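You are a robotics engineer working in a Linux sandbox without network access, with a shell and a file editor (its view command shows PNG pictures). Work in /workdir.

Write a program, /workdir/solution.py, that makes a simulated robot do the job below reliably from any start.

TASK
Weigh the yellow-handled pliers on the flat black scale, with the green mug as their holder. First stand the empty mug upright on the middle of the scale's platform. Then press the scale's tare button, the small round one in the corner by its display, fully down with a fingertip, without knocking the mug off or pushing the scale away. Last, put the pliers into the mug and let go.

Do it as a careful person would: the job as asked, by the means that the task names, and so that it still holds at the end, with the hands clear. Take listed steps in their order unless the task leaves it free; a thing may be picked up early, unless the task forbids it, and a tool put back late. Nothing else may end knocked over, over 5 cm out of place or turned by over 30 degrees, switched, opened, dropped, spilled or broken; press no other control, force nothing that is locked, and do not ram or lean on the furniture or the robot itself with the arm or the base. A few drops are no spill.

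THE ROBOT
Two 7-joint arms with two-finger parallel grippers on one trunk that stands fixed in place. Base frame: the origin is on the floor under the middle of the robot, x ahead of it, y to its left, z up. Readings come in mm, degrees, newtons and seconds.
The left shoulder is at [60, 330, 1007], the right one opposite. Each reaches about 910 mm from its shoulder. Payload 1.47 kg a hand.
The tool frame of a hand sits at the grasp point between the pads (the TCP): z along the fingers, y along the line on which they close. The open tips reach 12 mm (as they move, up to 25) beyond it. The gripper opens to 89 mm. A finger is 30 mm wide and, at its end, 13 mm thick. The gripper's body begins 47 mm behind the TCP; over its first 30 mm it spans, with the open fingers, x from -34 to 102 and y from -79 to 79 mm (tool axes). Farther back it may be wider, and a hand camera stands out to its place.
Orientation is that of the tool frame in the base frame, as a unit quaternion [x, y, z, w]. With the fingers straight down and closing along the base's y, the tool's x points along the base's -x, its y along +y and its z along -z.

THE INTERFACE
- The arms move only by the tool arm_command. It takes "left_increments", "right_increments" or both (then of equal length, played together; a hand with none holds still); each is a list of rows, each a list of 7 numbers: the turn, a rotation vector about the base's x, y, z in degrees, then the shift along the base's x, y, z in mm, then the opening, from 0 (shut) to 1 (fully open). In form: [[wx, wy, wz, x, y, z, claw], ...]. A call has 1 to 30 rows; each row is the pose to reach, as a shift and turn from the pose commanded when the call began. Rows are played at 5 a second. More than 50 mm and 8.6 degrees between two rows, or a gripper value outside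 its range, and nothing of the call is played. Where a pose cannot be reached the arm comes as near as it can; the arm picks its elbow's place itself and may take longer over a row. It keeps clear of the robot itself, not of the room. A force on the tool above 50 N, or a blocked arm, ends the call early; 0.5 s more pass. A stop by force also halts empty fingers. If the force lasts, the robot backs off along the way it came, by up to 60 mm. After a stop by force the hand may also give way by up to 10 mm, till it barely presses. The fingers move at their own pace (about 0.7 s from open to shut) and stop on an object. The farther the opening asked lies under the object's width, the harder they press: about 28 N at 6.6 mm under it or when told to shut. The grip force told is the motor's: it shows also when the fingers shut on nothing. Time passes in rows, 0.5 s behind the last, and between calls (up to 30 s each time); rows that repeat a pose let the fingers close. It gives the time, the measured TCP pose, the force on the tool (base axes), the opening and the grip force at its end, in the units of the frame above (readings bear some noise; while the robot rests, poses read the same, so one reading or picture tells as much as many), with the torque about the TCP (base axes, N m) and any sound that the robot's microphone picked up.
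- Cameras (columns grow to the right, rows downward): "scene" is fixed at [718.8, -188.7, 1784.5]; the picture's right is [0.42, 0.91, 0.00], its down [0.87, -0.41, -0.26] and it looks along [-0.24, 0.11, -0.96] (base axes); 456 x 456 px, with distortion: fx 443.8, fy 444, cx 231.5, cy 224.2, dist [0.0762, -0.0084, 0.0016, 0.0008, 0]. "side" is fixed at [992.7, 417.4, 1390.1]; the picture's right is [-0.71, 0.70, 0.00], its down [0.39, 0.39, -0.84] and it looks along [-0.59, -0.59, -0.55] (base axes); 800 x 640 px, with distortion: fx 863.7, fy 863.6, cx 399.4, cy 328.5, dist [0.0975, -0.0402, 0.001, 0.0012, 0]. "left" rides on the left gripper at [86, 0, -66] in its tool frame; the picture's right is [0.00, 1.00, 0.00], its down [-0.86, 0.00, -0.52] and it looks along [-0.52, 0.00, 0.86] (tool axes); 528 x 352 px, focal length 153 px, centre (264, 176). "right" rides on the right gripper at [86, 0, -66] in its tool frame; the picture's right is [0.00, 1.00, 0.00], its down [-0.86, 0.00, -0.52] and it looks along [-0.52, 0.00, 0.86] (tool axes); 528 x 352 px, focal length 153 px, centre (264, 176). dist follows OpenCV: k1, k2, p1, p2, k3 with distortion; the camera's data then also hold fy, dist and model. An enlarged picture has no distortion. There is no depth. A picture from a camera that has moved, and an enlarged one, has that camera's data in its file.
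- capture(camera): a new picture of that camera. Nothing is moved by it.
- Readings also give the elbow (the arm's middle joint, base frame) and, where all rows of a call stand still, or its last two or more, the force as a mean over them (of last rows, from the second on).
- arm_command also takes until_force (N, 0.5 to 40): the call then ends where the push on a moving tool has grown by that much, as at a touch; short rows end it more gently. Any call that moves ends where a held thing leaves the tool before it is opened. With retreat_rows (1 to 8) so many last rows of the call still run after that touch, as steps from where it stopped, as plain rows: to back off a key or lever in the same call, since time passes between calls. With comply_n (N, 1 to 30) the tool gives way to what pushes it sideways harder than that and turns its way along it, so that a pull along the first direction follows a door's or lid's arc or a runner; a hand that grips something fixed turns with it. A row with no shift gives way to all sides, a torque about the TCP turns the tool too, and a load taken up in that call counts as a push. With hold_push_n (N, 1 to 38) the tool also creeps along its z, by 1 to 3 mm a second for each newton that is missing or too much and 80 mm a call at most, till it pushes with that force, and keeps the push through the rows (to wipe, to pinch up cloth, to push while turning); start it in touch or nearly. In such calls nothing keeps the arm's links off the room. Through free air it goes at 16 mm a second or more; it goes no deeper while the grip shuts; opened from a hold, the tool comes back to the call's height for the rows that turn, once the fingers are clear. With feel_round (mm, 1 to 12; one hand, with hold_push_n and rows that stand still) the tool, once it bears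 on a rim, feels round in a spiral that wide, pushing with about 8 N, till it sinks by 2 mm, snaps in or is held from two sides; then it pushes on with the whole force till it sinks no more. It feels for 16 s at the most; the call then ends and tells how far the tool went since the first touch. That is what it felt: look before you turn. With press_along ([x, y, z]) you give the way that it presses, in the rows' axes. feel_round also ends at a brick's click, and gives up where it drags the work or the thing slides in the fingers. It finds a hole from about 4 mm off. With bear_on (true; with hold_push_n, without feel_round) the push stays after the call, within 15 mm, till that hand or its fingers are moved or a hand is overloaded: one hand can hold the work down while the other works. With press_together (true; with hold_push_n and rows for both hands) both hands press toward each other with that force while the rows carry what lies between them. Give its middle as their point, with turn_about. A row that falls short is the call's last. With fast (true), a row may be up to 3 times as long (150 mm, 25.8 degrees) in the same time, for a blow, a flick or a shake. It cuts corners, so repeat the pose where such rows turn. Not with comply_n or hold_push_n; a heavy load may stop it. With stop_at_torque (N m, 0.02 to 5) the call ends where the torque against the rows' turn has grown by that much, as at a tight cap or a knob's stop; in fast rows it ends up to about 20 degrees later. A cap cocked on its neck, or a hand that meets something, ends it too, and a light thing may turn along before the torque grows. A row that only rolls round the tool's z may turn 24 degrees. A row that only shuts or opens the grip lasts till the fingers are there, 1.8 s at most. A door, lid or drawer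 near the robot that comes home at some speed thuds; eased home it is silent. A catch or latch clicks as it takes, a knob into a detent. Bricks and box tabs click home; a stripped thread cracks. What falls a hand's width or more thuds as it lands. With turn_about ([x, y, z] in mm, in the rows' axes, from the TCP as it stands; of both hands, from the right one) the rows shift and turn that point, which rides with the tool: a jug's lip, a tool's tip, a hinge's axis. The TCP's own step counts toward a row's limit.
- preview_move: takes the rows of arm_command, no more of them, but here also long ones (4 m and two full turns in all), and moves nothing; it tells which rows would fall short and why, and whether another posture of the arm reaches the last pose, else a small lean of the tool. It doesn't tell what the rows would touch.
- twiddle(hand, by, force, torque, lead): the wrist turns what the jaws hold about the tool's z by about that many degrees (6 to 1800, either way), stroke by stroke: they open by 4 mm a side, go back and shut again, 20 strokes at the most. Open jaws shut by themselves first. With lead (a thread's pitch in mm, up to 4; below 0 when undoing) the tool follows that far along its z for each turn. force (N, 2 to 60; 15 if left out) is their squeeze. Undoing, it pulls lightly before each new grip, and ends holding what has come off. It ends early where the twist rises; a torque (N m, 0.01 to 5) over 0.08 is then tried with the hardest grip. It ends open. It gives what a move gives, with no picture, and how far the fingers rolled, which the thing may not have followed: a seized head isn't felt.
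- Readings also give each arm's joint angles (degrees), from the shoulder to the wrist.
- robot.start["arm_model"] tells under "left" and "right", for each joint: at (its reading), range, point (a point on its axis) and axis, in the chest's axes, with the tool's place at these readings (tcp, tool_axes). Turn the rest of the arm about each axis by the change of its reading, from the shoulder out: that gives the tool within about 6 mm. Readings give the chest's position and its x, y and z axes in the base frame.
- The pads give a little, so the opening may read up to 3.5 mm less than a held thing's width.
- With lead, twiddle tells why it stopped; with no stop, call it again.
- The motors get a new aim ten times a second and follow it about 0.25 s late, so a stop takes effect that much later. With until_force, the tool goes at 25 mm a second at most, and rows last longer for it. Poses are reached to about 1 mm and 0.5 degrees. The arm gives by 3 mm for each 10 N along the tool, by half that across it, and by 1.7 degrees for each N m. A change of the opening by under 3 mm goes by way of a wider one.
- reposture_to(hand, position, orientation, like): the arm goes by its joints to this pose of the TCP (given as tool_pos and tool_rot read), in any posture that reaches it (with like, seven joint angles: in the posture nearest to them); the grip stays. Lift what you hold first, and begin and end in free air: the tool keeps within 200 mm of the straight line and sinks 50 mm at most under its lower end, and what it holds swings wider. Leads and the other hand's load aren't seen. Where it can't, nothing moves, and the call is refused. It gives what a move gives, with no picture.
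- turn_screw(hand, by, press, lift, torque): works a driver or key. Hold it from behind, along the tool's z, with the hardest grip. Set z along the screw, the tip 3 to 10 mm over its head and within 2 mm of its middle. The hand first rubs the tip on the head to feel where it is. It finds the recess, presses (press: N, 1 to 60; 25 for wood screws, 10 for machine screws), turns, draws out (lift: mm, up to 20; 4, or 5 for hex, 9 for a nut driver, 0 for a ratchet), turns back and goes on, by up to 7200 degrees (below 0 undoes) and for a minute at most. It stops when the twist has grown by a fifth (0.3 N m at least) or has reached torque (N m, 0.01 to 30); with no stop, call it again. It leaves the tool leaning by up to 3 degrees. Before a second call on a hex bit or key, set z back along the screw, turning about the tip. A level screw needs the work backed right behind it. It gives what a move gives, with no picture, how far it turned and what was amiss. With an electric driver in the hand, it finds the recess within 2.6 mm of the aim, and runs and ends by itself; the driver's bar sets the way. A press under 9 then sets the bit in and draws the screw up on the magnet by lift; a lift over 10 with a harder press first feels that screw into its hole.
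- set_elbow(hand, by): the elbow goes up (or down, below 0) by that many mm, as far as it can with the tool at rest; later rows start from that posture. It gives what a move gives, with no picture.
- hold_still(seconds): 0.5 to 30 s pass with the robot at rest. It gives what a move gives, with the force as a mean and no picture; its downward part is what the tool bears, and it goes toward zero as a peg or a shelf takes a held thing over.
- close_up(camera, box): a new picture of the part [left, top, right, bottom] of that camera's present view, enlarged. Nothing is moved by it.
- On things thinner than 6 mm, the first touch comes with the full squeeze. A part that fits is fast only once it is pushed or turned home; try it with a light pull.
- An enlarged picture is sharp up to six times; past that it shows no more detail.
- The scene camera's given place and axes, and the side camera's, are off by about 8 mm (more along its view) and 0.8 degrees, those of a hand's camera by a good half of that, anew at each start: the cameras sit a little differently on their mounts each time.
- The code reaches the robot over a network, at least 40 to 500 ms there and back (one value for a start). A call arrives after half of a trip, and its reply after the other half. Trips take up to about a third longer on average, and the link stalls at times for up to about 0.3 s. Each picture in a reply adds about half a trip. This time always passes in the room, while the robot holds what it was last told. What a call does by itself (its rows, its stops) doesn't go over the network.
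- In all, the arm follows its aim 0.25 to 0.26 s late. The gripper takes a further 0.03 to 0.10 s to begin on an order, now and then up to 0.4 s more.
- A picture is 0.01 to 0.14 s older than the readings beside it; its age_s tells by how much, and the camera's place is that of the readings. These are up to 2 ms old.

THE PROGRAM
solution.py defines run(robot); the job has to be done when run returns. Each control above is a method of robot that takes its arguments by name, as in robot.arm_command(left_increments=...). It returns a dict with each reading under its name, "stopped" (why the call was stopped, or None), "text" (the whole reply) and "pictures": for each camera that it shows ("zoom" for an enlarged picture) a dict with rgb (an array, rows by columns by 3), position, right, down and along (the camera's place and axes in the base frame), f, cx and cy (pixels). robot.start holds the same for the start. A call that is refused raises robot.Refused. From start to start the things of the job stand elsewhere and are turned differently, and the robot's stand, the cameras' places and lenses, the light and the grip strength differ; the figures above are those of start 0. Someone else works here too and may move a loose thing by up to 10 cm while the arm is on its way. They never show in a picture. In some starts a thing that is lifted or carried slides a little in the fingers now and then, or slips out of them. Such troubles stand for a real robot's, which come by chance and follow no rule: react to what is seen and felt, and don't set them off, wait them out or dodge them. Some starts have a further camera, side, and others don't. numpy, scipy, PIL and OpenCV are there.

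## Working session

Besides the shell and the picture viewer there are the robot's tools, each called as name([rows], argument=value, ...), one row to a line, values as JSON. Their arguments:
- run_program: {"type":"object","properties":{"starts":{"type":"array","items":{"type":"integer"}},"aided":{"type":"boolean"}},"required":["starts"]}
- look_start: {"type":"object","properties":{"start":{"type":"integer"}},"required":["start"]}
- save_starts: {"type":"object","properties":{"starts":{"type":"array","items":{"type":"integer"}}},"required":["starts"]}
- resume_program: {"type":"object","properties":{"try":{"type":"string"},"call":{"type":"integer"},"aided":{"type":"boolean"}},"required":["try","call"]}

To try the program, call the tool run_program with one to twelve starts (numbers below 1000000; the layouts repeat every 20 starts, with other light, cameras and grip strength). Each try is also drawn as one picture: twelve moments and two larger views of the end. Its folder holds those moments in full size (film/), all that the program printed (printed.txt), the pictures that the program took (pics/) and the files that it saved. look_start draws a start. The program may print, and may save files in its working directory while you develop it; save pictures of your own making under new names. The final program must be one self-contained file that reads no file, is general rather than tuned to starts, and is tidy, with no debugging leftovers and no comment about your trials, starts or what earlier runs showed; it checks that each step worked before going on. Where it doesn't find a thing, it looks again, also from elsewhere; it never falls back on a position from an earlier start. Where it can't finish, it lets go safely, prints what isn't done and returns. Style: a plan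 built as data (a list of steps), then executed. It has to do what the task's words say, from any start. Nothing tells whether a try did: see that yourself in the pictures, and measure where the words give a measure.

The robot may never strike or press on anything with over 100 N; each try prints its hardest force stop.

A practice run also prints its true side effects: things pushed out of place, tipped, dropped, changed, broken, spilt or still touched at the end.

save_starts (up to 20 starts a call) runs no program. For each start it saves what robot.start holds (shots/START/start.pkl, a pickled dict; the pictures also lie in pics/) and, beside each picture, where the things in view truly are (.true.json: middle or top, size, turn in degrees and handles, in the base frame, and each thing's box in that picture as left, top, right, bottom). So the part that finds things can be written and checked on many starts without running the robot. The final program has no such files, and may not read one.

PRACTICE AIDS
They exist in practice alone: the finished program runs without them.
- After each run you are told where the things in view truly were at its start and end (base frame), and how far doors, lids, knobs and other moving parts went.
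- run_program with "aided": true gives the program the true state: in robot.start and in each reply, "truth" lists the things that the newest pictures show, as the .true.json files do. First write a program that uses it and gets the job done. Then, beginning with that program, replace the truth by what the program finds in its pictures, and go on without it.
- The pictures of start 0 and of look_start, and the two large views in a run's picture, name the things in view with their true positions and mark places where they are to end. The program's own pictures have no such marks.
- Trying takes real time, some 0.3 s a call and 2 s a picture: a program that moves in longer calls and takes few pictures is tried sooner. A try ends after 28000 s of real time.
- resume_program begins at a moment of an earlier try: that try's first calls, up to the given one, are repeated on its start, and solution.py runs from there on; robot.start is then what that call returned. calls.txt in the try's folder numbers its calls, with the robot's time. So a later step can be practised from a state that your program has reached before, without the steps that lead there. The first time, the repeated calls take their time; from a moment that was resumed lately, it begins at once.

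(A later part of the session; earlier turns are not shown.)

```bash
cd /workdir; cat src/f_job.py
```

```text
# ---------------------------------------------------------------- what is known of the job

class Job:
    """The bench, the things as they were last seen, the newest pictures, and the arm that is at work."""

    SEARCH_REACH = 480
    FREE_HEIGHT = 235
    DOUBT_OF_LEAN, TRUST_IN_LAST = 0.11, 0.03

    def __init__(self, robot):
        self.rig = Rig(robot)
        self.centre = None
        self.misfit = np.inf
        self.things = {}
        self.views = []
        self.clutter = None
        self.arm = None
        self.held = None
        self.grasps_tried = []
        self.tared = False

    def stations(self, arm):
        """Poses from which this hand overlooks the bench; the last is where it waits."""
        inward, outward = (arm.radial(self.centre) + arm.side * aside for aside in (12, 35))
        near = np.r_[(arm.shoulder + 520 * heading(inward))[:2], self.centre[2] + self.FREE_HEIGHT]
        away = np.r_[(arm.shoulder + 420 * heading(outward))[:2], near[2] + 80]
        return [np.r_[near, inward - arm.side * 100, 0], np.r_[near, inward, 45],
                np.r_[away, wrap(bearing(self.centre - away), outward), 52]]

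    def hover(self, pose):
        """The nearest pose above this one that is clear of all on the bench and within the arm's reach."""
        pose = at_height(pose, max(pose[2], self.centre[2] + self.FREE_HEIGHT))
        options = [shifted(pose, shift * heading(self.arm.radial(pose))) for shift in range(-200, 101, 10)]
        return max(options, key=lambda option: 10 * min(self.arm.slack(option), 15) - level_distance(option, pose))

    def look_at(self, thing, cameras, margin=25):
        self.views = [self.rig.look(camera, thing.middle, thing.shape.size + margin) for camera in cameras]

    def surfaces(self, thing):
        """The heights on which a thing may rest about this place; one view alone can't tell them apart."""
        scale = self.things.get(SCALE)
        if len(self.views) == 1 or thing.shape is SCALE or not scale:
            return [thing.bottom]
        return [self.centre[2]] + [scale.origin[2]] * int(level_distance(thing.origin, scale.origin) < 250)

    def recognise(self, thing, reach=25):
        """The thing as the newest pictures show it, within reach of this pose; None if it isn't there."""
        shape, place, kept = thing.shape, thing.origin[:2], refine(thing, self.views)
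        fits = [find_resting(shape, self.views, np.r_[place, height], reach) for height in self.surfaces(thing)]
        if len(self.views) == len(CAMERAS):
            fits += [find_resting(shape, self.views, np.r_[place, self.centre[2]], reach + 20, lean)
                     for lean in shape.leans]
        fits = [kept] + [replace(fit, support=fit.support - self.DOUBT_OF_LEAN * (fit.tilt > 0.1)) for fit in fits]
        seen = max(fits, key=lambda fit: fit.support + self.TRUST_IN_LAST * (fit is kept))
        if seen.support < shape.enough:
            return None
        self.things[shape] = seen
        return seen

    def sight(self, thing, cameras=CAMERAS, reach=25):
        """Take new pictures of this place and recognise the thing in them."""
        self.look_at(thing, cameras, reach)
        return self.recognise(thing, reach)

    def sight_on_bench(self, shape):
        """Search all that the cameras overlook from where they are."""
        guesses = resting_guesses(shape, self.centre, coarseness=2)
        places = [place for camera in CAMERAS for place in
                  search(guesses, self.rig.look(camera, self.centre, self.SEARCH_REACH), self.SEARCH_REACH, 5)]
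        places.sort(key=lambda place: -place.support)
        return next(filter(None, (self.sight(place, reach=50) for place in places[:4])), None)

    def find(self, shape):
        """Look for a thing where it was, then all over the bench, then from other places."""
        seen = shape in self.things and self.sight(self.things[shape]) or self.sight_on_bench(shape)
        for arm in self.rig.arms.values():
            for station in self.stations(arm) if not seen else ():
                arm.swing(station)
                seen = seen or self.sight_on_bench(shape)
        if not seen:
            self.things.pop(shape, None)
            raise Trouble(f"can't find the {shape.name}")
        return seen

    def confirm(self, thing, cameras, leeway=8):
        """The thing as it is now, which must be within `leeway` of this pose."""
        seen = self.sight(thing, cameras) or self.sight(thing, cameras, reach=120)
        if not seen or seen.distance(thing) > leeway:
            raise Trouble(f"the {thing.shape.name} can't be seen at the expected place")
        return seen

    def tried_on(self, thing):
        """The grasps that were tried in vain on the thing as it lies now."""
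        return [pose for earlier, pose in self.grasps_tried if earlier.distance(thing) < 4]

    def choose_grasp(self, thing, options):
        """The best of the rated grasps, now noted as tried; those tried in vain before rate lower."""
        tried = self.tried_on(thing)
        choice = best_of([(rating - 20 * sum(np.linalg.norm(pose - other) < 10 for other in tried), arm, pose, *rest)
                          for rating, arm, pose, *rest in options], f"grip the {thing.shape.name}")
        self.grasps_tried.append((thing, choice[1]))
        return choice

    def approach(self, thing, pose, distances):
        """Close in on a grasp in stages, following the thing with the hand's camera."""
        arm = self.arm
        arm.swing(self.hover(backed(pose, distances[0])))
        arm.go(backed(pose, distances[0]))
        for distance in distances[1:]:
            shift = self.confirm(thing, [arm.name]).middle - thing.middle
            arm.go(backed(shifted(pose, shift), distance), pace=8, guard=5)
        self.confirm(thing, [arm.name])

    def lift(self, shape, gap, height):
        """Grip, lift to this height and make sure that the thing came along."""
        self.arm.grip(gap)
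        self.held = in_hand(replace(self.things[shape], gape=0.0), self.arm.pose)
        self.arm.go(at_height(self.arm.aim, height), pace=8)
        self.check_load()

    def check_load(self):
        """The fingers must press on something, and its weight must pull on the hand."""
        if not self.arm.is_gripping or self.arm.push() > -1:
            raise Trouble(f"the hand doesn't hold the {self.held.shape.name}")

    def check_seat(self):
        """See how the held thing sits in the fingers now."""
        self.check_load()
        thing = carried(self.held, self.arm.pose)
        self.look_at(thing, self.rig.arms)
        seen = refine(thing, self.views, FREE, reaches=(12, 9, 6, 4, 3, 2.5, 2.5))
        if seen.support < thing.shape.enough:
            raise Trouble(f"can't see how the hand holds the {thing.shape.name}")
        self.held = in_hand(seen, self.arm.pose)

    def let_go(self):
        self.arm.grip(FULL_GAP)
        self.things.pop(self.held.shape, None)
        self.held = None

    def clear_hand(self):
        """Set down what the working hand still holds, and take the hand up and out of the way."""
        arm = self.arm
        if not arm:
            return
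        if self.held and arm.is_gripping:
            for pose in list(arm.way_back):
                arm.move(pose, pace=15, guard=8)
        if self.held:
            self.let_go()
        if arm.position[2] < self.centre[2] + self.FREE_HEIGHT - 10:
            arm.move(backed(arm.aim, 70), pace=15)
            arm.move(self.hover(arm.aim))
        if arm.opening < 1:
            arm.grip(FULL_GAP)
        arm.swing(self.stations(arm)[-1])
        self.arm = None


# ---------------------------------------------------------------- the steps

OVER_PLATFORM = 30.0
ON_MIDDLE, NEAR_MIDDLE = 8.0, 16.0


def find_bench(job):
    """The bench's height, from its grain ahead of the hands; if it doesn't show, they look farther out."""
    arms = job.rig.arms.values()
    hands, shoulders = np.mean([(arm.position, arm.shoulder) for arm in arms], axis=0)
    ahead = np.r_[(hands + 250 * heading(bearing(hands)))[:2], shoulders[2] - 250]
    for _ in range(3):
        pairs = match_texture([job.rig.capture(camera) for camera in CAMERAS], ahead, 450)
        if pairs:
            job.centre = np.r_[ahead[:2], commonest_height(pairs, ahead[2] + np.arange(-250, 250, 5))]
            return
        for arm in arms:
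            arm.go(arm.aim + [0, 0, 0, 0, 15])
    raise Trouble("can't make out the bench")


def calibrate(job):
    """Look at the bench from several sides and adjust the cameras until they agree."""
    views = []
    for arm in job.rig.arms.values():
        views.append(job.rig.look(arm.name, job.centre, 250))
        for station in job.stations(arm):
            arm.swing(station)
            views.append(job.rig.look(arm.name, job.centre, 220))
    views.append(job.rig.look("scene", job.centre, 280))
    pairs = match_texture(views, job.centre, 350)
    if {view.camera for pair in pairs for view in pair[::2]} != set(CAMERAS):
        raise Trouble("the cameras share too little of the bench")
    job.rig.errors, job.centre[2], job.misfit = adjust_cameras(pairs, job.centre[2])


def cameras_agree(job):
    return job.misfit < 1.5


def off_middle(mug, scale):
    """How far the mug's foot is from the middle of the platform."""
    return np.linalg.norm(scale.local(mug.point((0, 0, -MUG.HEIGHT))) - SCALE.PLATFORM)


def pick_mug(job):
    """Grip the empty mug and lift it just high enough to pass over the scale; a tare before this is void."""
    scale = job.things.get(SCALE) or job.find(SCALE)
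    mug = job.find(MUG)
    if handles_stick_out(mug, job.views):
        raise Trouble("the pliers are in the mug")
    job.tared = False
    job.arm, pose = job.choose_grasp(mug, mug_grasps(job.rig.arms.values(), mug))
    job.approach(mug, pose, distances=(110, 70, 35, 0))
    job.lift(MUG, 45, pose[2] + scale.origin[2] + OVER_PLATFORM - mug.bottom)


def over_platform(job):
    """The pose that holds the mug just over the middle of the platform."""
    pose, = best_of(mug_placings(job.arm, job.held, job.things[SCALE]), "stand the mug on the scale")
    return shifted(pose, OVER_PLATFORM * UP)


def carry_mug(job):
    """Bring it over the platform, seeing before and after how it sits in the fingers."""
    arm, gripped = job.arm, job.held
    job.check_seat()
    if job.held.distance(gripped) > 12:
        raise Trouble("the mug slid in the fingers")
    for _ in range(3):
        pose = over_platform(job)
        arm.go(at_height(arm.aim, pose[2]), pace=8)
        arm.go(pose, pace=20)
        arm.way_back = [shifted(pose, -(OVER_PLATFORM + 12) * UP)]
        job.check_seat()
        job.confirm(job.things[SCALE], CAMERAS, leeway=150)
        if arm.is_at(over_platform(job)):
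            return
    raise Trouble("the mug doesn't get over the platform")


def place_mug(job):
    """Lower it, slowly at the end, until the platform is felt to take it."""
    arm = job.arm
    pose = bringing(job.held, (0, 0, -MUG.HEIGHT), job.things[SCALE].point(SCALE.PLATFORM), *arm.aim[3:])
    for height, pace in ((8, 5), (-12, 1.5)):
        if not arm.move(shifted(pose, height * UP), pace, guard=4):
            job.let_go()
            return
    raise Trouble("the mug doesn't meet the platform")


def mug_stands(job):
    """It is seen upright on the middle of the platform."""
    scale = job.find(SCALE)
    expected = job.things.get(MUG) or resting(MUG, scale.point(SCALE.PLATFORM))
    mug = job.recognise(expected) or job.find(MUG)
    return off_middle(mug, scale) < (NEAR_MIDDLE if job.tared else ON_MIDDLE) and mug.tilt < 5


def press_tare(job):
    """Push the button to its stop with the shut fingertips, then read the display."""
    scale, mug = job.things[SCALE], job.things[MUG]
    job.arm, = best_of(pressing_arms(job.rig.arms.values(), scale, mug), "press the button")
    arm = job.arm
    arm.swing(job.hover(over_button(arm, scale, mug, 0)))
    arm.grip(0)
    arm.go(over_button(arm, scale, mug, 110))
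    for height in (50, 8):
        scale = job.confirm(scale, [arm.name])
        arm.go(over_button(arm, scale, mug, height), guard=6)
    arm.move(over_button(arm, scale, mug, -6), pace=1, guard=4)
    arm.command([[0, 0, 0, 0, 0, 0, arm.opening]] * 10, hold_push_n=10)
    pressed = arm.push() > 7 and arm.is_at(over_button(arm, scale, mug, -2))
    arm.go(over_button(arm, scale, mug, 110))
    arm.grip(FULL_GAP)
    scale = job.confirm(scale, [arm.name])
    job.tared = pressed and read_display(scale, job.views[0]) != "load"


def scale_is_tared(job):
    return job.tared


def survey_pliers(job):
    """Find them, and map what is around them."""
    pliers = job.find(PLIERS)
    job.clutter = Clutter([job.rig.look(camera, pliers.middle, Clutter.REACH) for camera in CAMERAS], pliers)


def flatten_pliers(job):
    """While they stand on edge or have one handle up on something, push them over."""
    for _ in range(3):
        pliers = job.things[PLIERS]
        pushes = list(pliers_pushes(job.rig.arms.values(), pliers, job.things[MUG], job.clutter))
        if not pushes:
            return
        job.arm, pose, shift = job.choose_grasp(pliers, pushes)
        job.arm.grip(0)
        job.arm.swing(job.hover(pose))
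        job.arm.go(backed(pose, 60))
        job.arm.go(pose, pace=8, guard=5)
        job.arm.move(shifted(pose, shift), pace=8, guard=5)
        job.clear_hand()
        survey_pliers(job)


def straddle_pliers(job, grasps):
    """Bring the fingers down on both sides of the pliers, for the best of these grasps; the gap they then have."""
    pliers = job.things[PLIERS]
    job.arm, pose, gap = job.choose_grasp(pliers, grasps)
    job.arm.grip(gap)
    job.approach(pliers, pose, distances=(110, 65, 28, 0))
    return gap


def ready_pliers(job):
    """If they can't be held by their handles as they lie, squeeze them shut and slide them to a better place."""
    arms, pliers, mug = job.rig.arms.values(), job.things[PLIERS], job.things[MUG]
    holds = pliers_holds(arms, pliers, mug, job.clutter)
    cramped = all(job.clutter.under_fingers(pose, gap) > 0.09 for *_, pose, gap in holds)
    if cramped or pliers.gape > 9 or job.tried_on(pliers):
        slide, = best_of(pliers_slides(arms, pliers, job.clutter), "slide the pliers")
        gap = straddle_pliers(job, pliers_grasps(arms, pliers, PLIERS.SQUEEZES + PLIERS.HOLDS, mug, job.clutter))
        job.arm.grip(0)
        job.arm.ease_off()
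        job.arm.move(shifted(job.arm.aim, slide), pace=8, guard=8)
        job.arm.grip(gap)
        job.clear_hand()
        survey_pliers(job)


def pick_pliers(job):
    """Grip them across their handles and lift them."""
    straddle_pliers(job, pliers_holds(job.rig.arms.values(), job.things[PLIERS], job.things[MUG], job.clutter))
    job.lift(PLIERS, 30, job.arm.aim[2] + PLIERS_LIFT)


def carry_pliers(job):
    """Turn them nose down beside the mug, then bring them over it."""
    arm, mug = job.arm, job.things[MUG]
    yaw, = best_of(insertions(arm, mug), "reach over the mug")
    beside, = best_of(turning_places(arm, arm.aim, job.held, mug, job.clutter), "turn the pliers upright")
    arm.go(beside, pace=20)
    arm.go(np.r_[beside[:2], over_mug(job.held, mug, beside[3])[2:]], pace=20)
    job.check_seat()
    over = over_mug(job.held, mug, yaw)
    arm.go(at_height(arm.aim, over[2]))
    arm.go(over, pace=20)


def lower_pliers(job):
    """Feel them down into the mug, and let go once their guards are past its rim and they sink no more."""
    arm = job.arm
    for _ in range(3):
        job.check_seat()
        mug = job.confirm(job.things[MUG], ["scene", job.rig.other(arm).name], leeway=NEAR_MIDDLE)
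        if off_middle(mug, job.things[SCALE]) > NEAR_MIDDLE:
            raise Trouble("the mug has left the middle of the platform")
        over = over_mug(job.held, mug, arm.aim[3])
        arm.go(over)
        nose = carried(job.held, over).point((PLIERS.NOSE, 0, 0))
        bottom = shifted(over, (mug.origin[2] - MUG.DEPTH - nose[2]) * UP)
        arm.move(shifted(bottom, -5 * UP), pace=4.5, guard=4)
        if arm.position[2] < bottom[2] + 25:
            job.let_go()
            return
        arm.go(over)
    raise Trouble("the pliers don't go into the mug")


def pliers_are_in(job):
    """Their handles stick out of the mug, and the scale has taken their weight."""
    scale, mug = job.things[SCALE], job.things[MUG]
    views = [job.rig.look(camera, mug.origin, 170) for camera in CAMERAS]
    return handles_stick_out(mug, views) and all(read_display(scale, view) != "zero" for view in views)


@dataclass
class Step:
    """A goal, the actions that lead to it, the check that it holds, and how often it may be tried."""

    goal: str
    actions: list
    check: object
    tries: int


PLAN = [
    Step("survey the bench", [find_bench, calibrate], cameras_agree, tries=2),
    Step("stand the mug on the middle of the platform", [pick_mug, carry_mug, place_mug], mug_stands, tries=8),
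    Step("press the tare button", [press_tare], scale_is_tared, tries=4),
    Step("put the pliers into the mug",
         [survey_pliers, flatten_pliers, ready_pliers, pick_pliers, carry_pliers, lower_pliers], pliers_are_in,
         tries=10),
]


def attempt(job, goal, *actions):
    """Do the actions in turn; the last one's result, or None after trouble."""
    try:
        return [action(job) for action in actions][-1]
    except (Trouble, np.linalg.LinAlgError, cv2.error) as trouble:
        print(f"{goal}: {trouble}")
        return None


def first_undone(job, count):
    """The first of the plan's first `count` steps whose goal doesn't hold, else the one after them."""
    for index, step in enumerate(PLAN[:count]):
        if not attempt(job, step.goal, step.check):
            return index
    return count


def run(robot):
    """Take the steps in their order; after each, go back to the first whose goal doesn't hold."""
    job, index = Job(robot), 0
    tries_left = [step.tries for step in PLAN]
    while index < len(PLAN) and tries_left[index]:
        tries_left[index] -= 1
        attempt(job, PLAN[index].goal, *PLAN[index].actions)
        attempt(job, "clear the hands", Job.clear_hand)
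        index = first_undone(job, index + 1)
    print("Not done: " + "; ".join(step.goal for step in PLAN[index:]) if PLAN[index:] else "Done.")
```

```bash
cd /workdir; cat src/e_plan.py
```

```text
# ---------------------------------------------------------------- choosing how to hold things

FINGER_BOX = np.array([[-15, 37, -47], [15, 79, 16]])
PALM_BOX = np.array([[-34, 0, -200], [102, 90, -47]])
UPRIGHT_PITCH, PLIERS_LIFT = 78.0, 75.0


def clearance(points, pose, *boxes):
    """The least distance from the points to these parts of the hand."""
    local = (points - pose[:3]) @ tool_axes(*pose[3:])
    local[:, 1] = np.abs(local[:, 1])
    return min(np.linalg.norm(local - np.clip(local, *box), axis=1).min() for box in boxes)


def in_hand(thing, pose):
    """The thing's pose in the tool's frame."""
    axes = tool_axes(*pose[3:])
    return replace(thing, origin=(thing.origin - pose[:3]) @ axes, axes=axes.T @ thing.axes)


def carried(held, pose):
    """Where a held thing is with the hand at this pose."""
    axes = tool_axes(*pose[3:])
    return replace(held, origin=pose[:3] + axes @ held.origin, axes=axes @ held.axes)


def bringing(held, point, target, yaw, pitch):
    """The pose that brings this point of a held thing to the target."""
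    return np.r_[target - tool_axes(yaw, pitch) @ held.point(point), yaw, pitch]


def best_of(options, what):
    options = list(options)
    if not options:
        raise Trouble(f"the arms have no way to {what}")
    return max(options, key=lambda option: option[0])[1:]


def mug_grasps(arms, mug):
    """Rated ways to hold the mug across its body, clear of its handle: (rating, arm, pose)."""
    rim, handle = mug.point(MUG.RIMS[0][::3, :3]), mug.point(MUG.HANDLE[:, :3])
    for arm, swing in itertools.product(arms, range(-90, 91, 5)):
        yaw = arm.radial(mug.origin) + swing
        if abs(heading(yaw + 90) @ mug.axes[:, 2]) > sin(10):
            continue
        for pitch, depth, short in itertools.product(range(0, 71, 5), (8, 13, 18, 24), (0, 4, 8, 11)):
            pose = np.r_[mug.point((0, 0, -depth)) - short * heading(yaw), yaw, pitch]
            slack = arm.slack(pose)
            if slack > 0 and clearance(rim, pose, PALM_BOX) > 5:
                room = clearance(handle, pose, FINGER_BOX, PALM_BOX) - 7
                if room > 3:
                    yield (min(room, 15) + 0.4 * min(slack, 40) + 0.6 * min(depth, 20) - 0.12 * short ** 2
                           - 0.05 * pitch - 0.03 * abs(swing)), arm, pose


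def mug_placings(arm, held, scale):
    """Rated poses that stand the held mug on the platform, its handle away from the button: (rating, pose)."""
    platform = scale.point(SCALE.PLATFORM)
    pitch = np.degrees(np.arctan2(held.axes[0, 2], -held.axes[2, 2]))
    for swing in range(-80, 81, 5):
        pose = bringing(held, (0, 0, -MUG.HEIGHT), platform, arm.radial(platform) + swing, pitch)
        apart = abs(wrap(carried(held, pose).yaw - bearing(scale.point(SCALE.BUTTON) - platform)))
        if apart > 50 and arm.slack(pose) > 5:
            yield 0.5 * min(arm.slack(pose), 40) - 0.1 * abs(swing) - 0.05 * abs(pose[3] - arm.aim[3]), pose


def over_button(arm, scale, mug, height):
    """The pose with the shut fingertips this far over the button, the hand's camera away from the mug."""
    button = scale.point(SCALE.BUTTON)
    return np.r_[button + (fingertip(0) + height) * UP, wrap(bearing(button - mug.origin), arm.radial(button)), 0]


def pressing_arms(arms, scale, mug):
    """The arms, rated by how easily they reach the button: (rating, arm)."""
    for arm in arms:
        pose = over_button(arm, scale, mug, 110)
        yield min(arm.slack(pose), 100) - 0.1 * abs(pose[3] - arm.radial(pose)), arm


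def over_mug(held, mug, yaw):
    """The pose that holds the pliers nose down over the mug's mouth."""
    lean = np.degrees(np.arctan2(held.axes[2, 0], held.axes[0, 0]))
    return bringing(held, (PLIERS.GUARDS, 0, 0), mug.origin + 88 * UP, yaw, UPRIGHT_PITCH + lean)


def insertions(arm, mug):
    """Rated yaws from which this arm can hold the pliers upright over the mug: (rating, yaw)."""
    for swing in range(-90, 91, 10):
        pose = np.r_[mug.origin + 90 * UP, arm.radial(mug.origin) + swing, UPRIGHT_PITCH]
        if arm.slack(pose) > 10:
            yield 0.3 * min(arm.slack(pose), 80) - 0.3 * abs(swing), pose[3]


class Clutter:
    """A map of the bench around the pliers: near 1 where the views agree that something else is there."""

    REACH, STEP = 320, 4

    def __init__(self, views, pliers):
        grid = level_grid(pliers.middle, self.REACH, self.STEP)
        self.corner, self.map = grid[0, 0], 0
        for height in (0, 20, 40):
            odd, seen = np.sum([self.oddities(view, grid + height * UP, pliers) for view in views], axis=0) + 1e-6
            self.map += (odd / seen) ** 3 / 3

    @staticmethod
    def oddities(view, points, pliers):
        """How unlike both bench and pliers the view is at these points, and which of them it shows at all."""
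        bench = brighter_half(view.sample(level_grid(pliers.middle, 150, 5))[0])
        outline = cv2.convexHull(view.project(pliers.edges(view)[0]).astype(np.int32))
        mask = cv2.fillConvexPoly(np.zeros(view.rgb.shape[:2], np.uint8), outline, 1)
        masked = cv2.remap(mask, view.project(points).astype(np.float32), None, cv2.INTER_NEAREST) > 0
        values, inside = view.sample(points)
        odd = np.clip(np.linalg.norm((values - bench) / [0.45, 0.125, 0.2], axis=-1) - 1, 0, 1)
        return odd * (inside & ~masked), inside

    def at(self, points):
        """The mean of the map under these points."""
        cells = np.rint((np.reshape(points, (-1, 3)) - self.corner) / self.STEP).astype(int).clip(0, len(self.map) - 1)
        return self.map[cells[:, 1], cells[:, 0]].mean()

    def under_fingers(self, pose, gap):
        """The mean of the map where fingers with this gap come down."""
        patches = [(x, side * (gap / 2 + y), 0) for x in range(-18, 19, 4) for y in range(2, 27, 4) for side in (1, -1)]
        return self.at(pose[:3] + patches @ tool_axes(*pose[3:]).T)


def pliers_width(gape, along):
    """The pliers' width where fingers at this distance from the pivot meet them."""
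    outline = PLIERS.edges(1000 * UP, gape)
    return 2 * outline[np.abs(outline[:, 0] - along) < 15, 1].max()


def room_beside(mug, pose):
    """How far the hand at this pose keeps from the mug."""
    return clearance(mug.point(np.vstack([*MUG.RIMS, MUG.HANDLE])[:, :3]), pose, FINGER_BOX, PALM_BOX)


def pliers_grasps(arms, pliers, places, mug, clutter):
    """Rated ways to grip the pliers across, camera toward the handles' ends: (rating, arm, pose, gap)."""
    for arm, along, lean in itertools.product(arms, places, (0, 15, -15, -30)):
        width = pliers_width(pliers.gape, along)
        gap = min(width + 12, FULL_GAP)
        height = fingertip(pliers_width(0, along) - 4) * cos(lean) + 15 * abs(sin(lean)) + 3 - PLIERS.HALF_THICKNESS
        pitch = lean + np.degrees(np.arcsin(pliers.axes[2, 0]))
        pose = np.r_[pliers.point((along - height * np.tan(np.radians(lean)), 0, height)),
                     wrap(pliers.yaw, arm.radial(pliers.origin)), pitch]
        slack = min(arm.slack(pose), arm.slack(backed(pose, 110)))
        if slack > 3 and room_beside(mug, pose) > 10 and gap > width + 6 and pitch > -35:
            yield (0.3 * min(slack, 40) - 3 * places.index(along) - 0.5 * abs(lean)
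                   - 60 * np.sqrt(clutter.under_fingers(pose, gap))), arm, pose, gap


def pliers_pushes(arms, pliers, mug, clutter):
    """Rated ways to push a raised handle over the lower one with the shut fingers: (rating, arm, pose, shift)."""
    for arm, along, side in itertools.product(arms, PLIERS.HOLDS, (90, -90)):
        half, way = pliers_width(pliers.gape, along) / 2 - 8, heading(pliers.yaw + side)
        lower, upper = sorted(pliers.point([(along, half, 0), (along, -half, 0)]), key=lambda point: point[2])
        pose = np.r_[upper - 35 * way + (fingertip(0) - 8) * UP, wrap(pliers.yaw, arm.radial(upper)), 0]
        shift = ((lower - upper) @ way + 60) * way
        ends = backed(pose, 60), pose, shifted(pose, shift)
        slack = min(map(arm.slack, ends))
        if (abs(pliers.axes[2, 1]) > sin(18) and shift @ way > 48 and slack > 3
                and min(room_beside(mug, end) for end in ends) > 10):
            yield (0.05 * min(slack, 60) - PLIERS.HOLDS.index(along) - 100 * clutter.at(level_grid(pose[:3], 20, 4))
                   - 100 * clutter.at(level_grid(pliers.middle + shift, 60, 8))), arm, pose, shift


def pliers_slides(arms, pliers, clutter):
    """Rated shifts that make room around the pliers and bring them within easy reach: (rating, shift)."""
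    for length, angle in itertools.product((0, 25, 50, 80), range(0, 360, 30)):
        moved = replace(pliers, origin=pliers.origin + length * heading(angle))
        slack = max(arm.slack(np.r_[moved.point((PLIERS.HOLDS[0], 0, 0)), 0, 0]) for arm in arms)
        yield (min(0.4 * slack, 0.1 * slack, 6) - 0.03 * length - 100 * clutter.at(moved.point(PLIERS.ROOM)),
               moved.origin - pliers.origin)


def turning_places(arm, lifted, held, mug, clutter):
    """Rated poses beside the mug to turn the pliers upright at, with free bench there and on the way: (rating, pose).

    The hand faces away from its shoulder there, so that the wrist only has to bend.
    """
    for radius, aside in itertools.product(range(230, 471, 30), range(-40, 41, 8)):
        spot = mug.origin + radius * heading(bearing(lifted[:3] - mug.origin) + aside)
        pose = np.r_[spot[:2], lifted[2], arm.radial(spot), max(lifted[4], 15)]
        way = np.linspace(lifted, pose, 7)[1:]
        slack = min(map(arm.slack, [*way, np.r_[pose[:4], UPRIGHT_PITCH]]))
        if slack > 6:
            yield (0.05 * min(slack, 60) - 0.01 * radius - 50 * clutter.at(level_grid(spot, 140, 8))
                   - 100 * clutter.at([carried(held, passed).point(PLIERS.ROOM) for passed in way])), pose


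def pliers_holds(arms, pliers, mug, clutter):
    """The grasps on the handles that lead on into the mug, rated also by that way: (rating, arm, pose, gap)."""
    for rating, arm, pose, gap in pliers_grasps(arms, pliers, PLIERS.HOLDS, mug, clutter):
        turnings = turning_places(arm, shifted(pose, PLIERS_LIFT * UP), in_hand(pliers, pose), mug, clutter)
        ratings = [[option[0] for option in options] for options in (turnings, insertions(arm, mug))]
        if all(ratings):
            yield rating + sum(map(max, ratings)), arm, pose, gap
```

```bash
cd /workdir; cat src/a_head.py src/d_robot.py
```

```text
"""Weigh the pliers: mug onto the scale, press tare, pliers into the mug.

The cameras are adjusted to each other on the bench's grain, and things are found by fitting their outlines
to the pictures. PLAN, near the end of the file, lists the steps, each with the check of its goal.

Lengths are in mm, angles in degrees and forces in N, in the robot's base frame.
"""
import itertools
from contextlib import suppress
from dataclasses import dataclass, replace
from functools import cached_property

import cv2
import numpy as np
from scipy.optimize import least_squares
from scipy.spatial.transform import Rotation


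class Trouble(Exception):
    """An attempt at a step went wrong; the step may be tried again."""


# ---------------------------------------------------------------- geometry

UP = np.array([0.0, 0.0, 1.0])


def sin(angle):
    return np.sin(np.radians(angle))


def cos(angle):
    return np.cos(np.radians(angle))


def heading(angle):
    """The level unit vector (or vectors) at this bearing."""
    return np.stack([cos(angle), sin(angle), np.zeros(np.shape(angle))], -1)


def bearing(vector):
    return np.degrees(np.arctan2(vector[1], vector[0]))


def wrap(angle, about=0.0):
    """The same direction, within half a turn of `about`."""
    return (angle - about + 180) % 360 - 180 + about


def level_distance(a, b):
    return np.hypot(a[0] - b[0], a[1] - b[1])


def unit(vectors):
    return vectors / (np.linalg.norm(vectors, axis=-1, keepdims=True) + 1e-9)


def turn(rotation_vector):
    return Rotation.from_rotvec(rotation_vector, degrees=True).as_matrix()



# ---------------------------------------------------------------- the robot
#
# A pose is [x, y, z, yaw, pitch]. The fingers close along a level line, the hand's camera stands out
# toward `yaw`, and `pitch` leans the fingers that way from straight down.

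CAMERAS = ("scene", "left", "right")
FULL_GAP = 89.0


def tool_axes(yaw, pitch):
    x, z = heading(yaw) * cos(pitch) + UP * sin(pitch), heading(yaw) * sin(pitch) - UP * cos(pitch)
    return np.column_stack([x, heading(yaw - 90), z])


def shifted(pose, shift):
    return pose + np.r_[shift, 0, 0]


def at_height(pose, height):
    return shifted(pose, (height - pose[2]) * UP)


def backed(pose, distance):
    return shifted(pose, -distance * tool_axes(*pose[3:])[:, 2])


def fingertip(gap):
    """How far the fingers reach beyond the TCP at this gap."""
    return np.sqrt(55 ** 2 - (gap / 2 - 9) ** 2) - 30.5


class Arm:
    """One arm: `aim` is the pose last commanded; `way_back` leads to where its load can be set down."""

    WRIST_BEHIND, WRIST_ASIDE, SPAN = 247.0, 76.0, 649.0

    def __init__(self, rig, name):
        self.rig, self.name = rig, name
        self.side = 1 if name == "left" else -1
        start = rig.robot.start
        self.shoulder = start["chest position"] + np.dot(start["arm_model"][name]["point"][1], start["chest axes"])
        self.aim = np.r_[self.position, self.radial(self.position), 0]
        self.aim = self.pose
        self.opening = 1.0
        self.way_back = []

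    def read(self, key):
        return self.rig.readings[f"{self.name}_{key}"]

    @property
    def position(self):
        return np.array(self.read("tool_pos"))

    @property
    def axes(self):
        return Rotation.from_quat(self.read("tool_rot")).as_matrix()

    @property
    def pose(self):
        pitch = np.degrees(np.arctan2(self.axes[2, 0], -self.axes[2, 2]))
        return np.r_[self.position, wrap(bearing(self.axes[:, 1]) + 90, self.aim[3]), pitch]

    def radial(self, point):
        return bearing(point[:2] - self.shoulder[:2])

    def slack(self, pose):
        """How far the pose lies within the ring that the arm works well in."""
        along = tool_axes(*pose[3:])[:, 2]
        wrist = pose[:3] - self.WRIST_BEHIND * along - self.shoulder
        stretch = np.hypot(wrist @ along, np.linalg.norm(np.cross(wrist, along)) - self.WRIST_ASIDE)
        return min(self.SPAN - stretch, np.hypot(*wrist[:2]) - 200)

    def is_at(self, pose, tolerance=6.0):
        return np.linalg.norm(self.position - pose[:3]) < tolerance and np.abs(self.pose - pose)[3:].max() < 3

    def command(self, rows, **options):
        return self.rig.call("arm_command", **{f"{self.name}_increments": rows}, **options)

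    def swing(self, pose):
        """Go through free air: by the joints into the elbow-up posture, or else straight."""
        radial = self.radial(pose)
        with suppress(Trouble):
            self.rig.call("reposture_to", hand=self.name, position=pose[:3].tolist(),
                          orientation=Rotation.from_matrix(tool_axes(*pose[3:])).as_quat().tolist(),
                          like=[-self.side * radial, 30, 0, 90, 0, 60 - pose[4], self.side * (pose[3] - radial)])
            self.aim = pose
        if not self.is_at(pose):
            self.aim = self.pose
            self.go(pose)

    def move(self, pose, pace=30.0, guard=None):
        """Go straight there at `pace` mm a row, or until the push has grown by `guard`; False if stopped."""
        self.way_back.insert(0, self.aim)
        way = pose - self.aim
        count = 1 + int(max(np.linalg.norm(way[:3]) / pace, np.hypot(*way[3:]) / 6))
        for part in np.array_split(np.linspace(self.aim, pose, count + 1)[1:], 1 + count // 29):
            back = tool_axes(*self.aim[3:]).T
            rows = [[*Rotation.from_matrix(tool_axes(*aim[3:]) @ back).as_rotvec(degrees=True),
                     *(aim - self.aim)[:3], self.opening] for aim in [*part, part[-1]]]
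            reply = self.command(rows, **({"until_force": guard} if guard else {}))
            self.aim = part[-1]
            if reply["stopped"] or not self.is_at(self.aim):
                self.aim = self.pose
                break
        return not reply["stopped"]

    def go(self, pose, pace=30.0, guard=None):
        """Move there, making up for what the arm stays behind its aim; it mustn't meet anything."""
        for tolerance in (2.5, 6):
            if not self.move(pose, pace, guard):
                raise Trouble(f"the {self.name} arm stopped: {self.rig.readings['stopped']}")
            if self.is_at(pose, tolerance):
                return
            self.aim = self.pose
        raise Trouble(f"the {self.name} arm fell short")

    def grip(self, gap):
        self.opening = gap / FULL_GAP
        self.command([[0, 0, 0, 0, 0, 0, self.opening]] * 2)
        self.way_back = []

    def push(self):
        """The mean upward force on the tool."""
        self.rig.call("hold_still", seconds=1)
        return self.read("mean force")[2]

    def ease_off(self):
        """Rise until the hand no longer bears on anything."""
        for _ in range(5):
            if self.push() < 1:
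                return
            self.move(shifted(self.aim, 4 * UP))
        raise Trouble(f"the {self.name} hand bears on something")

    @property
    def is_gripping(self):
        return self.read("finger_gap") > self.opening * FULL_GAP + 3 and self.read("finger_force") > 8


class Rig:
    """The robot with its arms, its newest readings and the errors of its cameras' mounts."""

    def __init__(self, robot):
        self.robot = robot
        self.readings = dict(robot.start)
        self.arms = {name: Arm(self, name) for name in ("left", "right")}
        self.errors = {camera: np.zeros(6) for camera in CAMERAS}
        self.first_views = {camera: View(camera, robot.start["pictures"][camera], self.errors[camera])
                            for camera in CAMERAS}
        self.first_frames = {name: (arm.position, arm.axes) for name, arm in self.arms.items()}

    def call(self, control, **arguments):
        try:
            reply = getattr(self.robot, control)(**arguments)
        except self.robot.Refused as refusal:
            raise Trouble(f"{control} was refused: {refusal}") from refusal
        self.readings.update(reply)
        return reply

    def other(self, arm):
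        return self.arms["left" if arm.name == "right" else "right"]

    def capture(self, camera):
        return View(camera, self.call("capture", camera=camera)["pictures"][camera], self.errors[camera])

    def look(self, camera, centre, radius):
        """A new picture, enlarged to what lies within `radius` of `centre`."""
        lens = self.first_views[camera]
        if camera in self.arms:
            position, axes = self.first_frames[camera]
            centre = position + axes @ ((centre - self.arms[camera].position) @ self.arms[camera].axes)
        across = unit(np.cross(centre - lens.eye, lens.axes.T[:2]))
        corners = np.clip(lens.project(centre + radius * np.vstack([across, -across])), 0, lens.size)
        steps = np.gcd(*lens.size)
        step = lens.size // steps
        size = step * int(np.clip(np.ceil(np.ptp(corners, axis=0) / step).max(), np.ceil(steps / 6), steps))
        corner = np.clip((corners.min(0) + corners.max(0) - size) // 2, 0, lens.size - size).astype(int)
        reply = self.call("close_up", camera=camera, box=[*corner.tolist(), *(corner + size).tolist()])
        return View(camera, reply["pictures"]["zoom"], self.errors[camera])
```

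```bash
cd /workdir; cat src/c_shapes.py
```

```text
# ---------------------------------------------------------------- the things' shapes
#
# A shape gives its edges as an eye (in the thing's own frame) sees them: rows of point, direction and
# channel. Looking from the eye along an edge's direction, the channel is higher on the left.
# It lies within `size` of its `middle` and counts as seen when a share of `enough` of its edges shows.
# It rests on its `feet`, or on one of them where it `leans` on something (by these angles about its x and y).

def polyline(corners, channel, spacing=3.0):
    rows = []
    for a, b in zip(np.array(corners[:-1], float), np.array(corners[1:], float)):
        count = max(1, round(np.linalg.norm(b - a) / spacing))
        rows += [[*(a + (b - a) * (i + 0.5) / count), *unit(b - a), channel] for i in range(count)]
    return np.array(rows)


def ring(radius, height, channel, count=60):
    """A level circle, anticlockwise from above."""
    angles = np.arange(count) * 360 / count
    return np.column_stack([radius * heading(angles) + height * UP, heading(angles + 90), [channel] * count])


def backwards(edges):
    return edges * [1, 1, 1, -1, -1, -1, 1]


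def prism_outline(top, bottom, eye):
    """Where the two anticlockwise rims of a prism form its outline, with the prism on the left."""
    parts = []
    for rim, end_seen, way in ((top, eye[2] > top[0, 2], 1), (bottom, eye[2] < bottom[0, 2], -1)):
        wall_seen = (np.cross(rim[:, 3:6], UP) * (eye - rim[:, :3])).sum(1) > 0
        part = rim[wall_seen != end_seen]
        parts.append(part if (way > 0) == end_seen else backwards(part))
    return np.vstack(parts)


class Mug:
    """Origin in the middle of the rim, z along the axis, x toward the handle."""

    name = "mug"
    RADIUS, HEIGHT, DEPTH = 39.6, 95.0, 87.0
    middle, size, enough = (0, 0, -HEIGHT / 2), 75, 0.18
    feet, leans = [(RADIUS, 0, -HEIGHT), (-RADIUS, 0, -HEIGHT)], [(0, 14), (0, 26)]
    yaw_step, gapes = 40, (0,)
    HANDLE = polyline([(41, 0, -14), (50, 0, -12), (61, 0, -14), (69, 0, -24), (71, 0, -38), (69, 0, -52),
                       (61, 0, -66), (50, 0, -76), (41, 0, -80)], GREEN, 5)
    GLAZE = backwards(ring(37.7, 0, GREEN))
    RIMS = ring(RADIUS, -1, GREEN), ring(RADIUS - 1.5, 1 - HEIGHT, GREEN)

    def body_edges(self, eye):
        parts = [prism_outline(*self.RIMS, eye)] + [self.GLAZE] * int(eye[2] > 5)
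        if np.hypot(*eye[:2]) > self.RADIUS:
            spread = np.degrees(np.arccos(self.RADIUS / np.hypot(*eye[:2])))
            slope = np.hypot(*eye[:2]) / np.linalg.norm(eye + self.HEIGHT / 2 * UP)
            for side in (1, -1):
                spot = self.RADIUS * heading(bearing(eye) + side * spread)
                parts.append(polyline([spot - 88 * UP, spot - 4 * UP][::side], GREEN, 4 / slope))
        return np.vstack(parts)

    def covers(self, points, eye):
        """Which points lie in line with the mug's body."""
        ways = unit(points - eye)
        samples = points[:, None] + np.arange(-150, 150, 3)[:, None] * ways[:, None]
        return ((np.hypot(samples[..., 0], samples[..., 1]) < self.RADIUS + 2)
                & (np.abs(samples[..., 2] + self.HEIGHT / 2) < self.HEIGHT / 2 + 2)).any(1)

    def edges(self, eye, gape=0.0):
        handle = np.vstack([self.HANDLE, backwards(self.HANDLE)])
        across = unit(np.cross(handle[:, 3:6], eye - handle[:, :3]))
        handle[:, :3] += across * (5 + 2.3 * across[:, 1:2] ** 2)
        return np.vstack([self.body_edges(eye), handle[~self.covers(handle[:, :3], eye)]])


class Scale:
    """Origin in the middle of the top, y from the display toward the platform."""

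    name = "scale"
    middle, size, enough = (0, 0, 0), 135, 0.3
    feet, leans = [(0, 0, -18)], []
    yaw_step, gapes = 4, (0,)
    HALF_SIZE, CORNER = np.array([84.5, 109.5]), 20.0
    PLATFORM = np.array([0.0, 18.0, 0.0])
    BUTTON = np.array([55.0, -86.0, 3.0])
    DISPLAY, DISPLAY_HALF_SIZE = np.array([0.0, -86.0, 0.5]), np.array([30.0, 12.0, 0.0])

    def __init__(self):
        corners = [(1, 1), (-1, 1), (-1, -1), (1, -1), (1, 1)]
        outline = [np.r_[(self.HALF_SIZE - self.CORNER) * corner, 0] + self.CORNER * heading(90 * i + angle)
                   for i, corner in enumerate(corners) for angle in range(0, 91, 30)][:17]
        self.rims = [polyline([point - depth * UP for point in outline], LIGHT, 6) for depth in (2, 5)]
        self.display = polyline([self.DISPLAY + self.DISPLAY_HALF_SIZE * (*corner, 0) for corner in corners], LIGHT)

    def edges(self, eye, gape=0.0):
        return np.vstack([backwards(prism_outline(*self.rims, eye)), self.display])


class Pliers:
    """Origin in the pivot, x toward the ends of the handles; `gape` is the angle by which they stand open.

    HOLDS are the places along x to carry them by, SQUEEZES those to shut them at, the best first.
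    ROOM is the patch of bench that they and the fingers around them need.
    """

    name = "pliers"
    middle, size, enough = (50, 0, 0), 85, 0.3
    NOSE, GUARDS, END, HALF_THICKNESS = -30.0, 26.0, 133.0, 8.5
    feet = [(NOSE, 0, -HALF_THICKNESS), (END, 0, -HALF_THICKNESS), (90, 32, 0), (90, -32, 0)]
    leans = [(0, -40), (0, -25), (0, -12), (0, 12), (0, 25), (0, 40), (-50, 0), (50, 0), (90, 0)]
    yaw_step, gapes = 5, (0, 12, 25)
    HOLDS, SQUEEZES = (85, 73, 97, 62, 108), (22, 34, -20)
    ROOM = [(x, y, 0) for x in range(-35, 140, 8) for y in range(-64, 65, 8)]
    HALF = np.vstack([
        polyline([(23, 2.5, 4), (36, 5, 2), (48, 8, 0), (60, 11.2, 0), (75, 14.5, 0), (88, 15.6, 0), (100, 15, 0),
                  (110, 13.3, 0), (126, 10.5, 0), (133, 10.5, 0), (133.5, 20.5, 0), (125, 23.5, 1),
                  (118, 19.5, 7), (110, 20, 7.5), (100, 21.5, 7.5), (90, 22, 7.5), (80, 21.5, 7.5), (70, 20, 7.5),
                  (60, 17.5, 7.5), (49, 16, 7), (41, 20, 2), (37, 18.5, 4), (27, 28, 4), (22, 27, 4),
                  (24, 16, 4), (23, 2.5, 4)], ORANGE, 4),
        polyline([(42, 20.5, 0), (50, 24.5, 0), (60, 28, 0), (70, 30.3, 0), (80, 31.7, 0), (90, 32, 0),
                  (100, 31.3, 0), (110, 29.3, 0), (118, 26.7, 0), (124, 24, 0)], LIGHT, 4),
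        polyline([(5, 10, 0), (22, 13.5, 0)], LIGHT, 4),
        polyline([(-6.5, -11.3, 0), (-18, -11.3, 0), (-30, -3.5, 0), (-30, 0, 0)], LIGHT, 4)])

    def edges(self, eye, gape=0.0):
        swing = turn(gape / 2 * UP).T
        half = np.column_stack([self.HALF[:, :3] @ swing, self.HALF[:, 3:6] @ swing, self.HALF[:, 6]])
        face = 1 if eye[2] > 0 else -1
        both = np.vstack([half, backwards(half * [1, -1, 1, 1, -1, 1, 1])]) * [1, face, face, 1, face, face, 1]
        rounding = (7.5 - np.abs(both[:, 2:3])) * np.where(both[:, 6:] == ORANGE, 1, -1)
        across, square_on = (unit(np.cross(both[:, 3:6], way)) for way in (eye - both[:, :3], face * UP))
        both[:, :3] += rounding * (across - square_on)
        return both


MUG, SCALE, PLIERS = Mug(), Scale(), Pliers()


# ---------------------------------------------------------------- fitting shapes to pictures

CLEAR_STEP = np.array([0.35, 0.14, 0.3])
RESTING, FREE = np.array([1, 1, 0, 0, 0, 1, 1]), np.ones(7)


@dataclass
class Thing:
    """A shape at a pose; `support` is the share of its edges that the last pictures bore out."""

    shape: object
    origin: np.ndarray
    axes: np.ndarray
    gape: float = 0.0
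    support: float = 0.0

    def point(self, local):
        return self.origin + np.asarray(local) @ self.axes.T

    def local(self, point):
        return (point - self.origin) @ self.axes

    @property
    def middle(self):
        return self.point(self.shape.middle)

    @property
    def bottom(self):
        return self.point(self.shape.feet)[:, 2].min()

    @property
    def yaw(self):
        return bearing(self.axes[:, 0])

    @property
    def tilt(self):
        return np.degrees(np.arccos(np.clip(self.axes[2, 2], -1, 1)))

    def distance(self, other):
        """How far it lies from another pose of the same thing."""
        return max(np.linalg.norm(self.origin - other.origin), np.linalg.norm(self.middle - other.middle))

    def moved(self, step):
        """After a shift, a turn about the origin and a change of gape."""
        return Thing(self.shape, self.origin + step[:3], turn(step[3:6]) @ self.axes,
                     float(np.clip(self.gape + step[6], 0, 30)))

    def edges(self, view):
        """Points, the directions across the line of sight in which the channel falls, and the channels."""
        edges = self.shape.edges(self.local(view.eye), self.gape)
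        points = self.point(edges[:, :3])
        return points, unit(np.cross(edges[:, 3:6] @ self.axes.T, view.eye - points)), edges[:, 6].astype(int)


def seek_edges(thing, view, reach):
    """For the thing's edges: how each answers to a step of the pose, how far off it shows, and how clearly."""
    points, across, channel = thing.edges(view)
    pixel = np.linalg.norm(thing.origin - view.eye) / view.focal[0]
    width = max(2, round(1.1 * pixel / 0.3))
    offsets = np.arange(-round(reach / 0.3) - width, round(reach / 0.3) + width + 1) * 0.3
    values, inside = view.sample(points[:, None] + offsets[:, None] * across[:, None])
    rows = np.arange(len(points))
    profile = values[rows, :, channel] / CLEAR_STEP[channel, None]
    fall, offsets = profile[:, :-2 * width] - profile[:, 2 * width:], offsets[width:-width]
    fall[:, 1:-1] *= (fall[:, 1:-1] >= fall[:, :-2]) & (fall[:, 1:-1] >= fall[:, 2:])
    best = 1 + (np.minimum(fall, 2 + 0.1 * fall) * np.exp(-0.5 * (offsets / reach) ** 2))[:, 1:-1].argmax(1)
    swing = np.radians(np.cross(points - thing.origin, across))
    halves = np.where(rows < len(rows) / 2, 0.5, -0.5) * np.sign(thing.local(view.eye)[2]) * (thing.shape is PLIERS)
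    response = np.column_stack([across, swing, halves * (swing @ thing.axes[:, 2])])
    return response, offsets[best], np.clip(2 * fall[rows, best] - 1, 0, 1) * inside.all(1)


def refine(thing, views, freedom=RESTING, reaches=(8, 6, 4, 3, 2.5, 2.5)):
    """Move the thing, within its freedom, until its edges lie on those in the pictures."""
    for reach in reaches:
        response, offset, strength = zip(*[seek_edges(thing, view, reach) for view in views])
        counts = [len(part) for part in offset]
        response, offset, strength = np.vstack(response) * freedom, np.concatenate(offset), np.concatenate(strength)
        step = np.zeros(7)
        for tolerance in (reach, reach / 2, reach / 3, reach / 4):
            weighted = response.T * strength / (1 + ((offset - response @ step) / tolerance) ** 2) ** 2
            step = np.linalg.solve(weighted @ response + 0.05 * np.eye(7), weighted @ offset)
        thing = thing.moved(step)
    borne_out = np.split(strength * (np.abs(offset - response @ step) < 1.3), np.cumsum(counts)[:-1])
    thing.support = np.sqrt(np.mean([part.mean() ** 2 for part in borne_out]))
    return thing


def edge_field(view, grid):
    """On the grid: for each channel the direction in which it falls, of length near 1 at a clear edge."""
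    values, inside = view.sample(grid)
    values = cv2.GaussianBlur(values, (0, 0), 0.9)
    fall = -0.4 * np.stack([cv2.Sobel(values, -1, 1, 0), cv2.Sobel(values, -1, 0, 1)], -1) / CLEAR_STEP[:, None]
    fall /= np.sqrt((fall ** 2).sum(-1, keepdims=True) + 0.5)
    return (fall * inside[..., None, None]).astype(np.float32)


def search(guesses, view, reach, step):
    """Slide the guesses (all with one origin) over their level plane; the three best fits that lie apart."""
    centre, margin = guesses[0].origin, round(150 / step)
    grid = level_grid(centre, step * (round(reach / step) + margin), step)
    field = np.ascontiguousarray(np.moveaxis(edge_field(view, grid), (2, 3), (0, 1)))
    size = len(grid) - 2 * margin
    scores = np.zeros((len(guesses), size, size), np.float32)
    for guess, score in zip(guesses, scores):
        points, across, channel = (part[::round(step / 3)] for part in guess.edges(view))
        spots = view.eye + (points - view.eye) * (centre[2] - view.eye[2]) / (points[:, 2:] - view.eye[2])
        cells = np.rint((spots - centre)[:, :2] / step).astype(int) + margin
        weights = (unit(across[:, :2]) / len(points)).tolist()
        for (column, row), (x, y), c in zip(np.clip(cells, 0, 2 * margin), weights, channel):
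            part = field[c, :, row:row + size, column:column + size]
            score += x * part[0] + y * part[1]
    fits = []
    for _ in range(3):
        index, row, column = np.unravel_index(scores.argmax(), scores.shape)
        fits.append(replace(guesses[index], origin=grid[row + margin, column + margin], support=scores.max()))
        apart = round(reach / step / 6)
        scores[:, max(0, row - apart):row + apart + 1, max(0, column - apart):column + apart + 1] = -1
    return fits


def resting(shape, spot, yaw=0, lean=(0, 0), gape=0):
    """The shape resting on a level surface, with its origin over this spot."""
    axes = turn(yaw * UP) @ turn([*lean, 0])
    return Thing(shape, spot - Thing(shape, np.zeros(3), axes).bottom * UP, axes, gape)


def resting_guesses(shape, spot, lean=(0, 0), coarseness=1):
    return [resting(shape, spot, yaw, lean, gape)
            for yaw in range(0, 360, shape.yaw_step * coarseness) for gape in shape.gapes[::coarseness]]


def turn_handle(mug, views):
    """The mug turned about its axis to where its handle shows."""
    def greenness(angle):
        turned, total = mug.moved(np.r_[0, 0, 0, angle * mug.axes[:, 2], 0]), 0
        for view in views:
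            free = ~MUG.covers(MUG.HANDLE[:, :3], turned.local(view.eye))
            values, inside = view.sample(turned.point(MUG.HANDLE[None, :, :3]))
            green = values[0, :, GREEN] - view.usual[GREEN]
            total += (np.clip(green, 0, 0.35) - 0.1) @ (free & inside[0])
        return total

    return mug.moved(np.r_[0, 0, 0, max(range(0, 360, 4), key=greenness) * mug.axes[:, 2], 0])


def find_resting(shape, views, spot, reach, lean=(0, 0)):
    """The best fit of a shape that rests on a level surface, at this spot's height and within reach of it."""
    guesses, freedom = resting_guesses(shape, spot, lean), FREE if any(lean) else RESTING
    fits = [refine(guess, views, freedom) for view in views for guess in search(guesses, view, reach, 3)]
    if shape is MUG:
        fits = [refine(turn_handle(fit, views), views, freedom, reaches=(4, 3, 2.5)) for fit in fits]
    return max(fits, key=lambda thing: thing.support)


def read_display(scale, view):
    """What the display shows: "zero" (one digit), "load" (three), or None where it can't be made out."""
    x, y = np.meshgrid(np.arange(-27, 27.5, 0.5), np.arange(-4, 8.5, 0.5))
    values, inside = view.sample(scale.point(SCALE.DISPLAY + np.stack([x, y, np.zeros_like(x)], -1)))
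    ink = values[..., LIGHT] < np.percentile(values[..., LIGHT], 85) - 0.4
    left, figure, sign, right = (ink[(low < x) & (x < high)].mean()
                                 for low, high in ((-25, -18), (-15, -4), (4, 15), (18, 25)))
    if inside.all() and 0.2 < figure < 0.85:
        if max(left, right) < 0.03 and 0.2 < sign < 0.85:
            return "zero"
        if 0.15 < min(left, right) and max(left, right) < 0.85:
            return "load"
    return None


def yellow_above(mug, views, radius, low, high):
    """The volume (cm3) in this part of the space over the mug's rim that looks yellow in two views or more."""
    points = np.vstack([level_grid(height * UP, radius, 3).reshape(1, -1, 3) for height in range(low, high, 3)])
    votes = 0
    for view in views:
        values, inside = view.sample(mug.point(points))
        votes = votes + (inside & (values[..., ORANGE] - view.usual[ORANGE] > 0.4))
    return ((votes >= 2) & (np.hypot(points[..., 0], points[..., 1]) < radius)).sum() * 0.3 ** 3


def handles_stick_out(mug, views):
    """Whether the pliers' handles come out of the mug's mouth and stand above it."""
    return min(yellow_above(mug, views, 33, -15, 3), yellow_above(mug, views, 85, 30, 75)) > 2
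```

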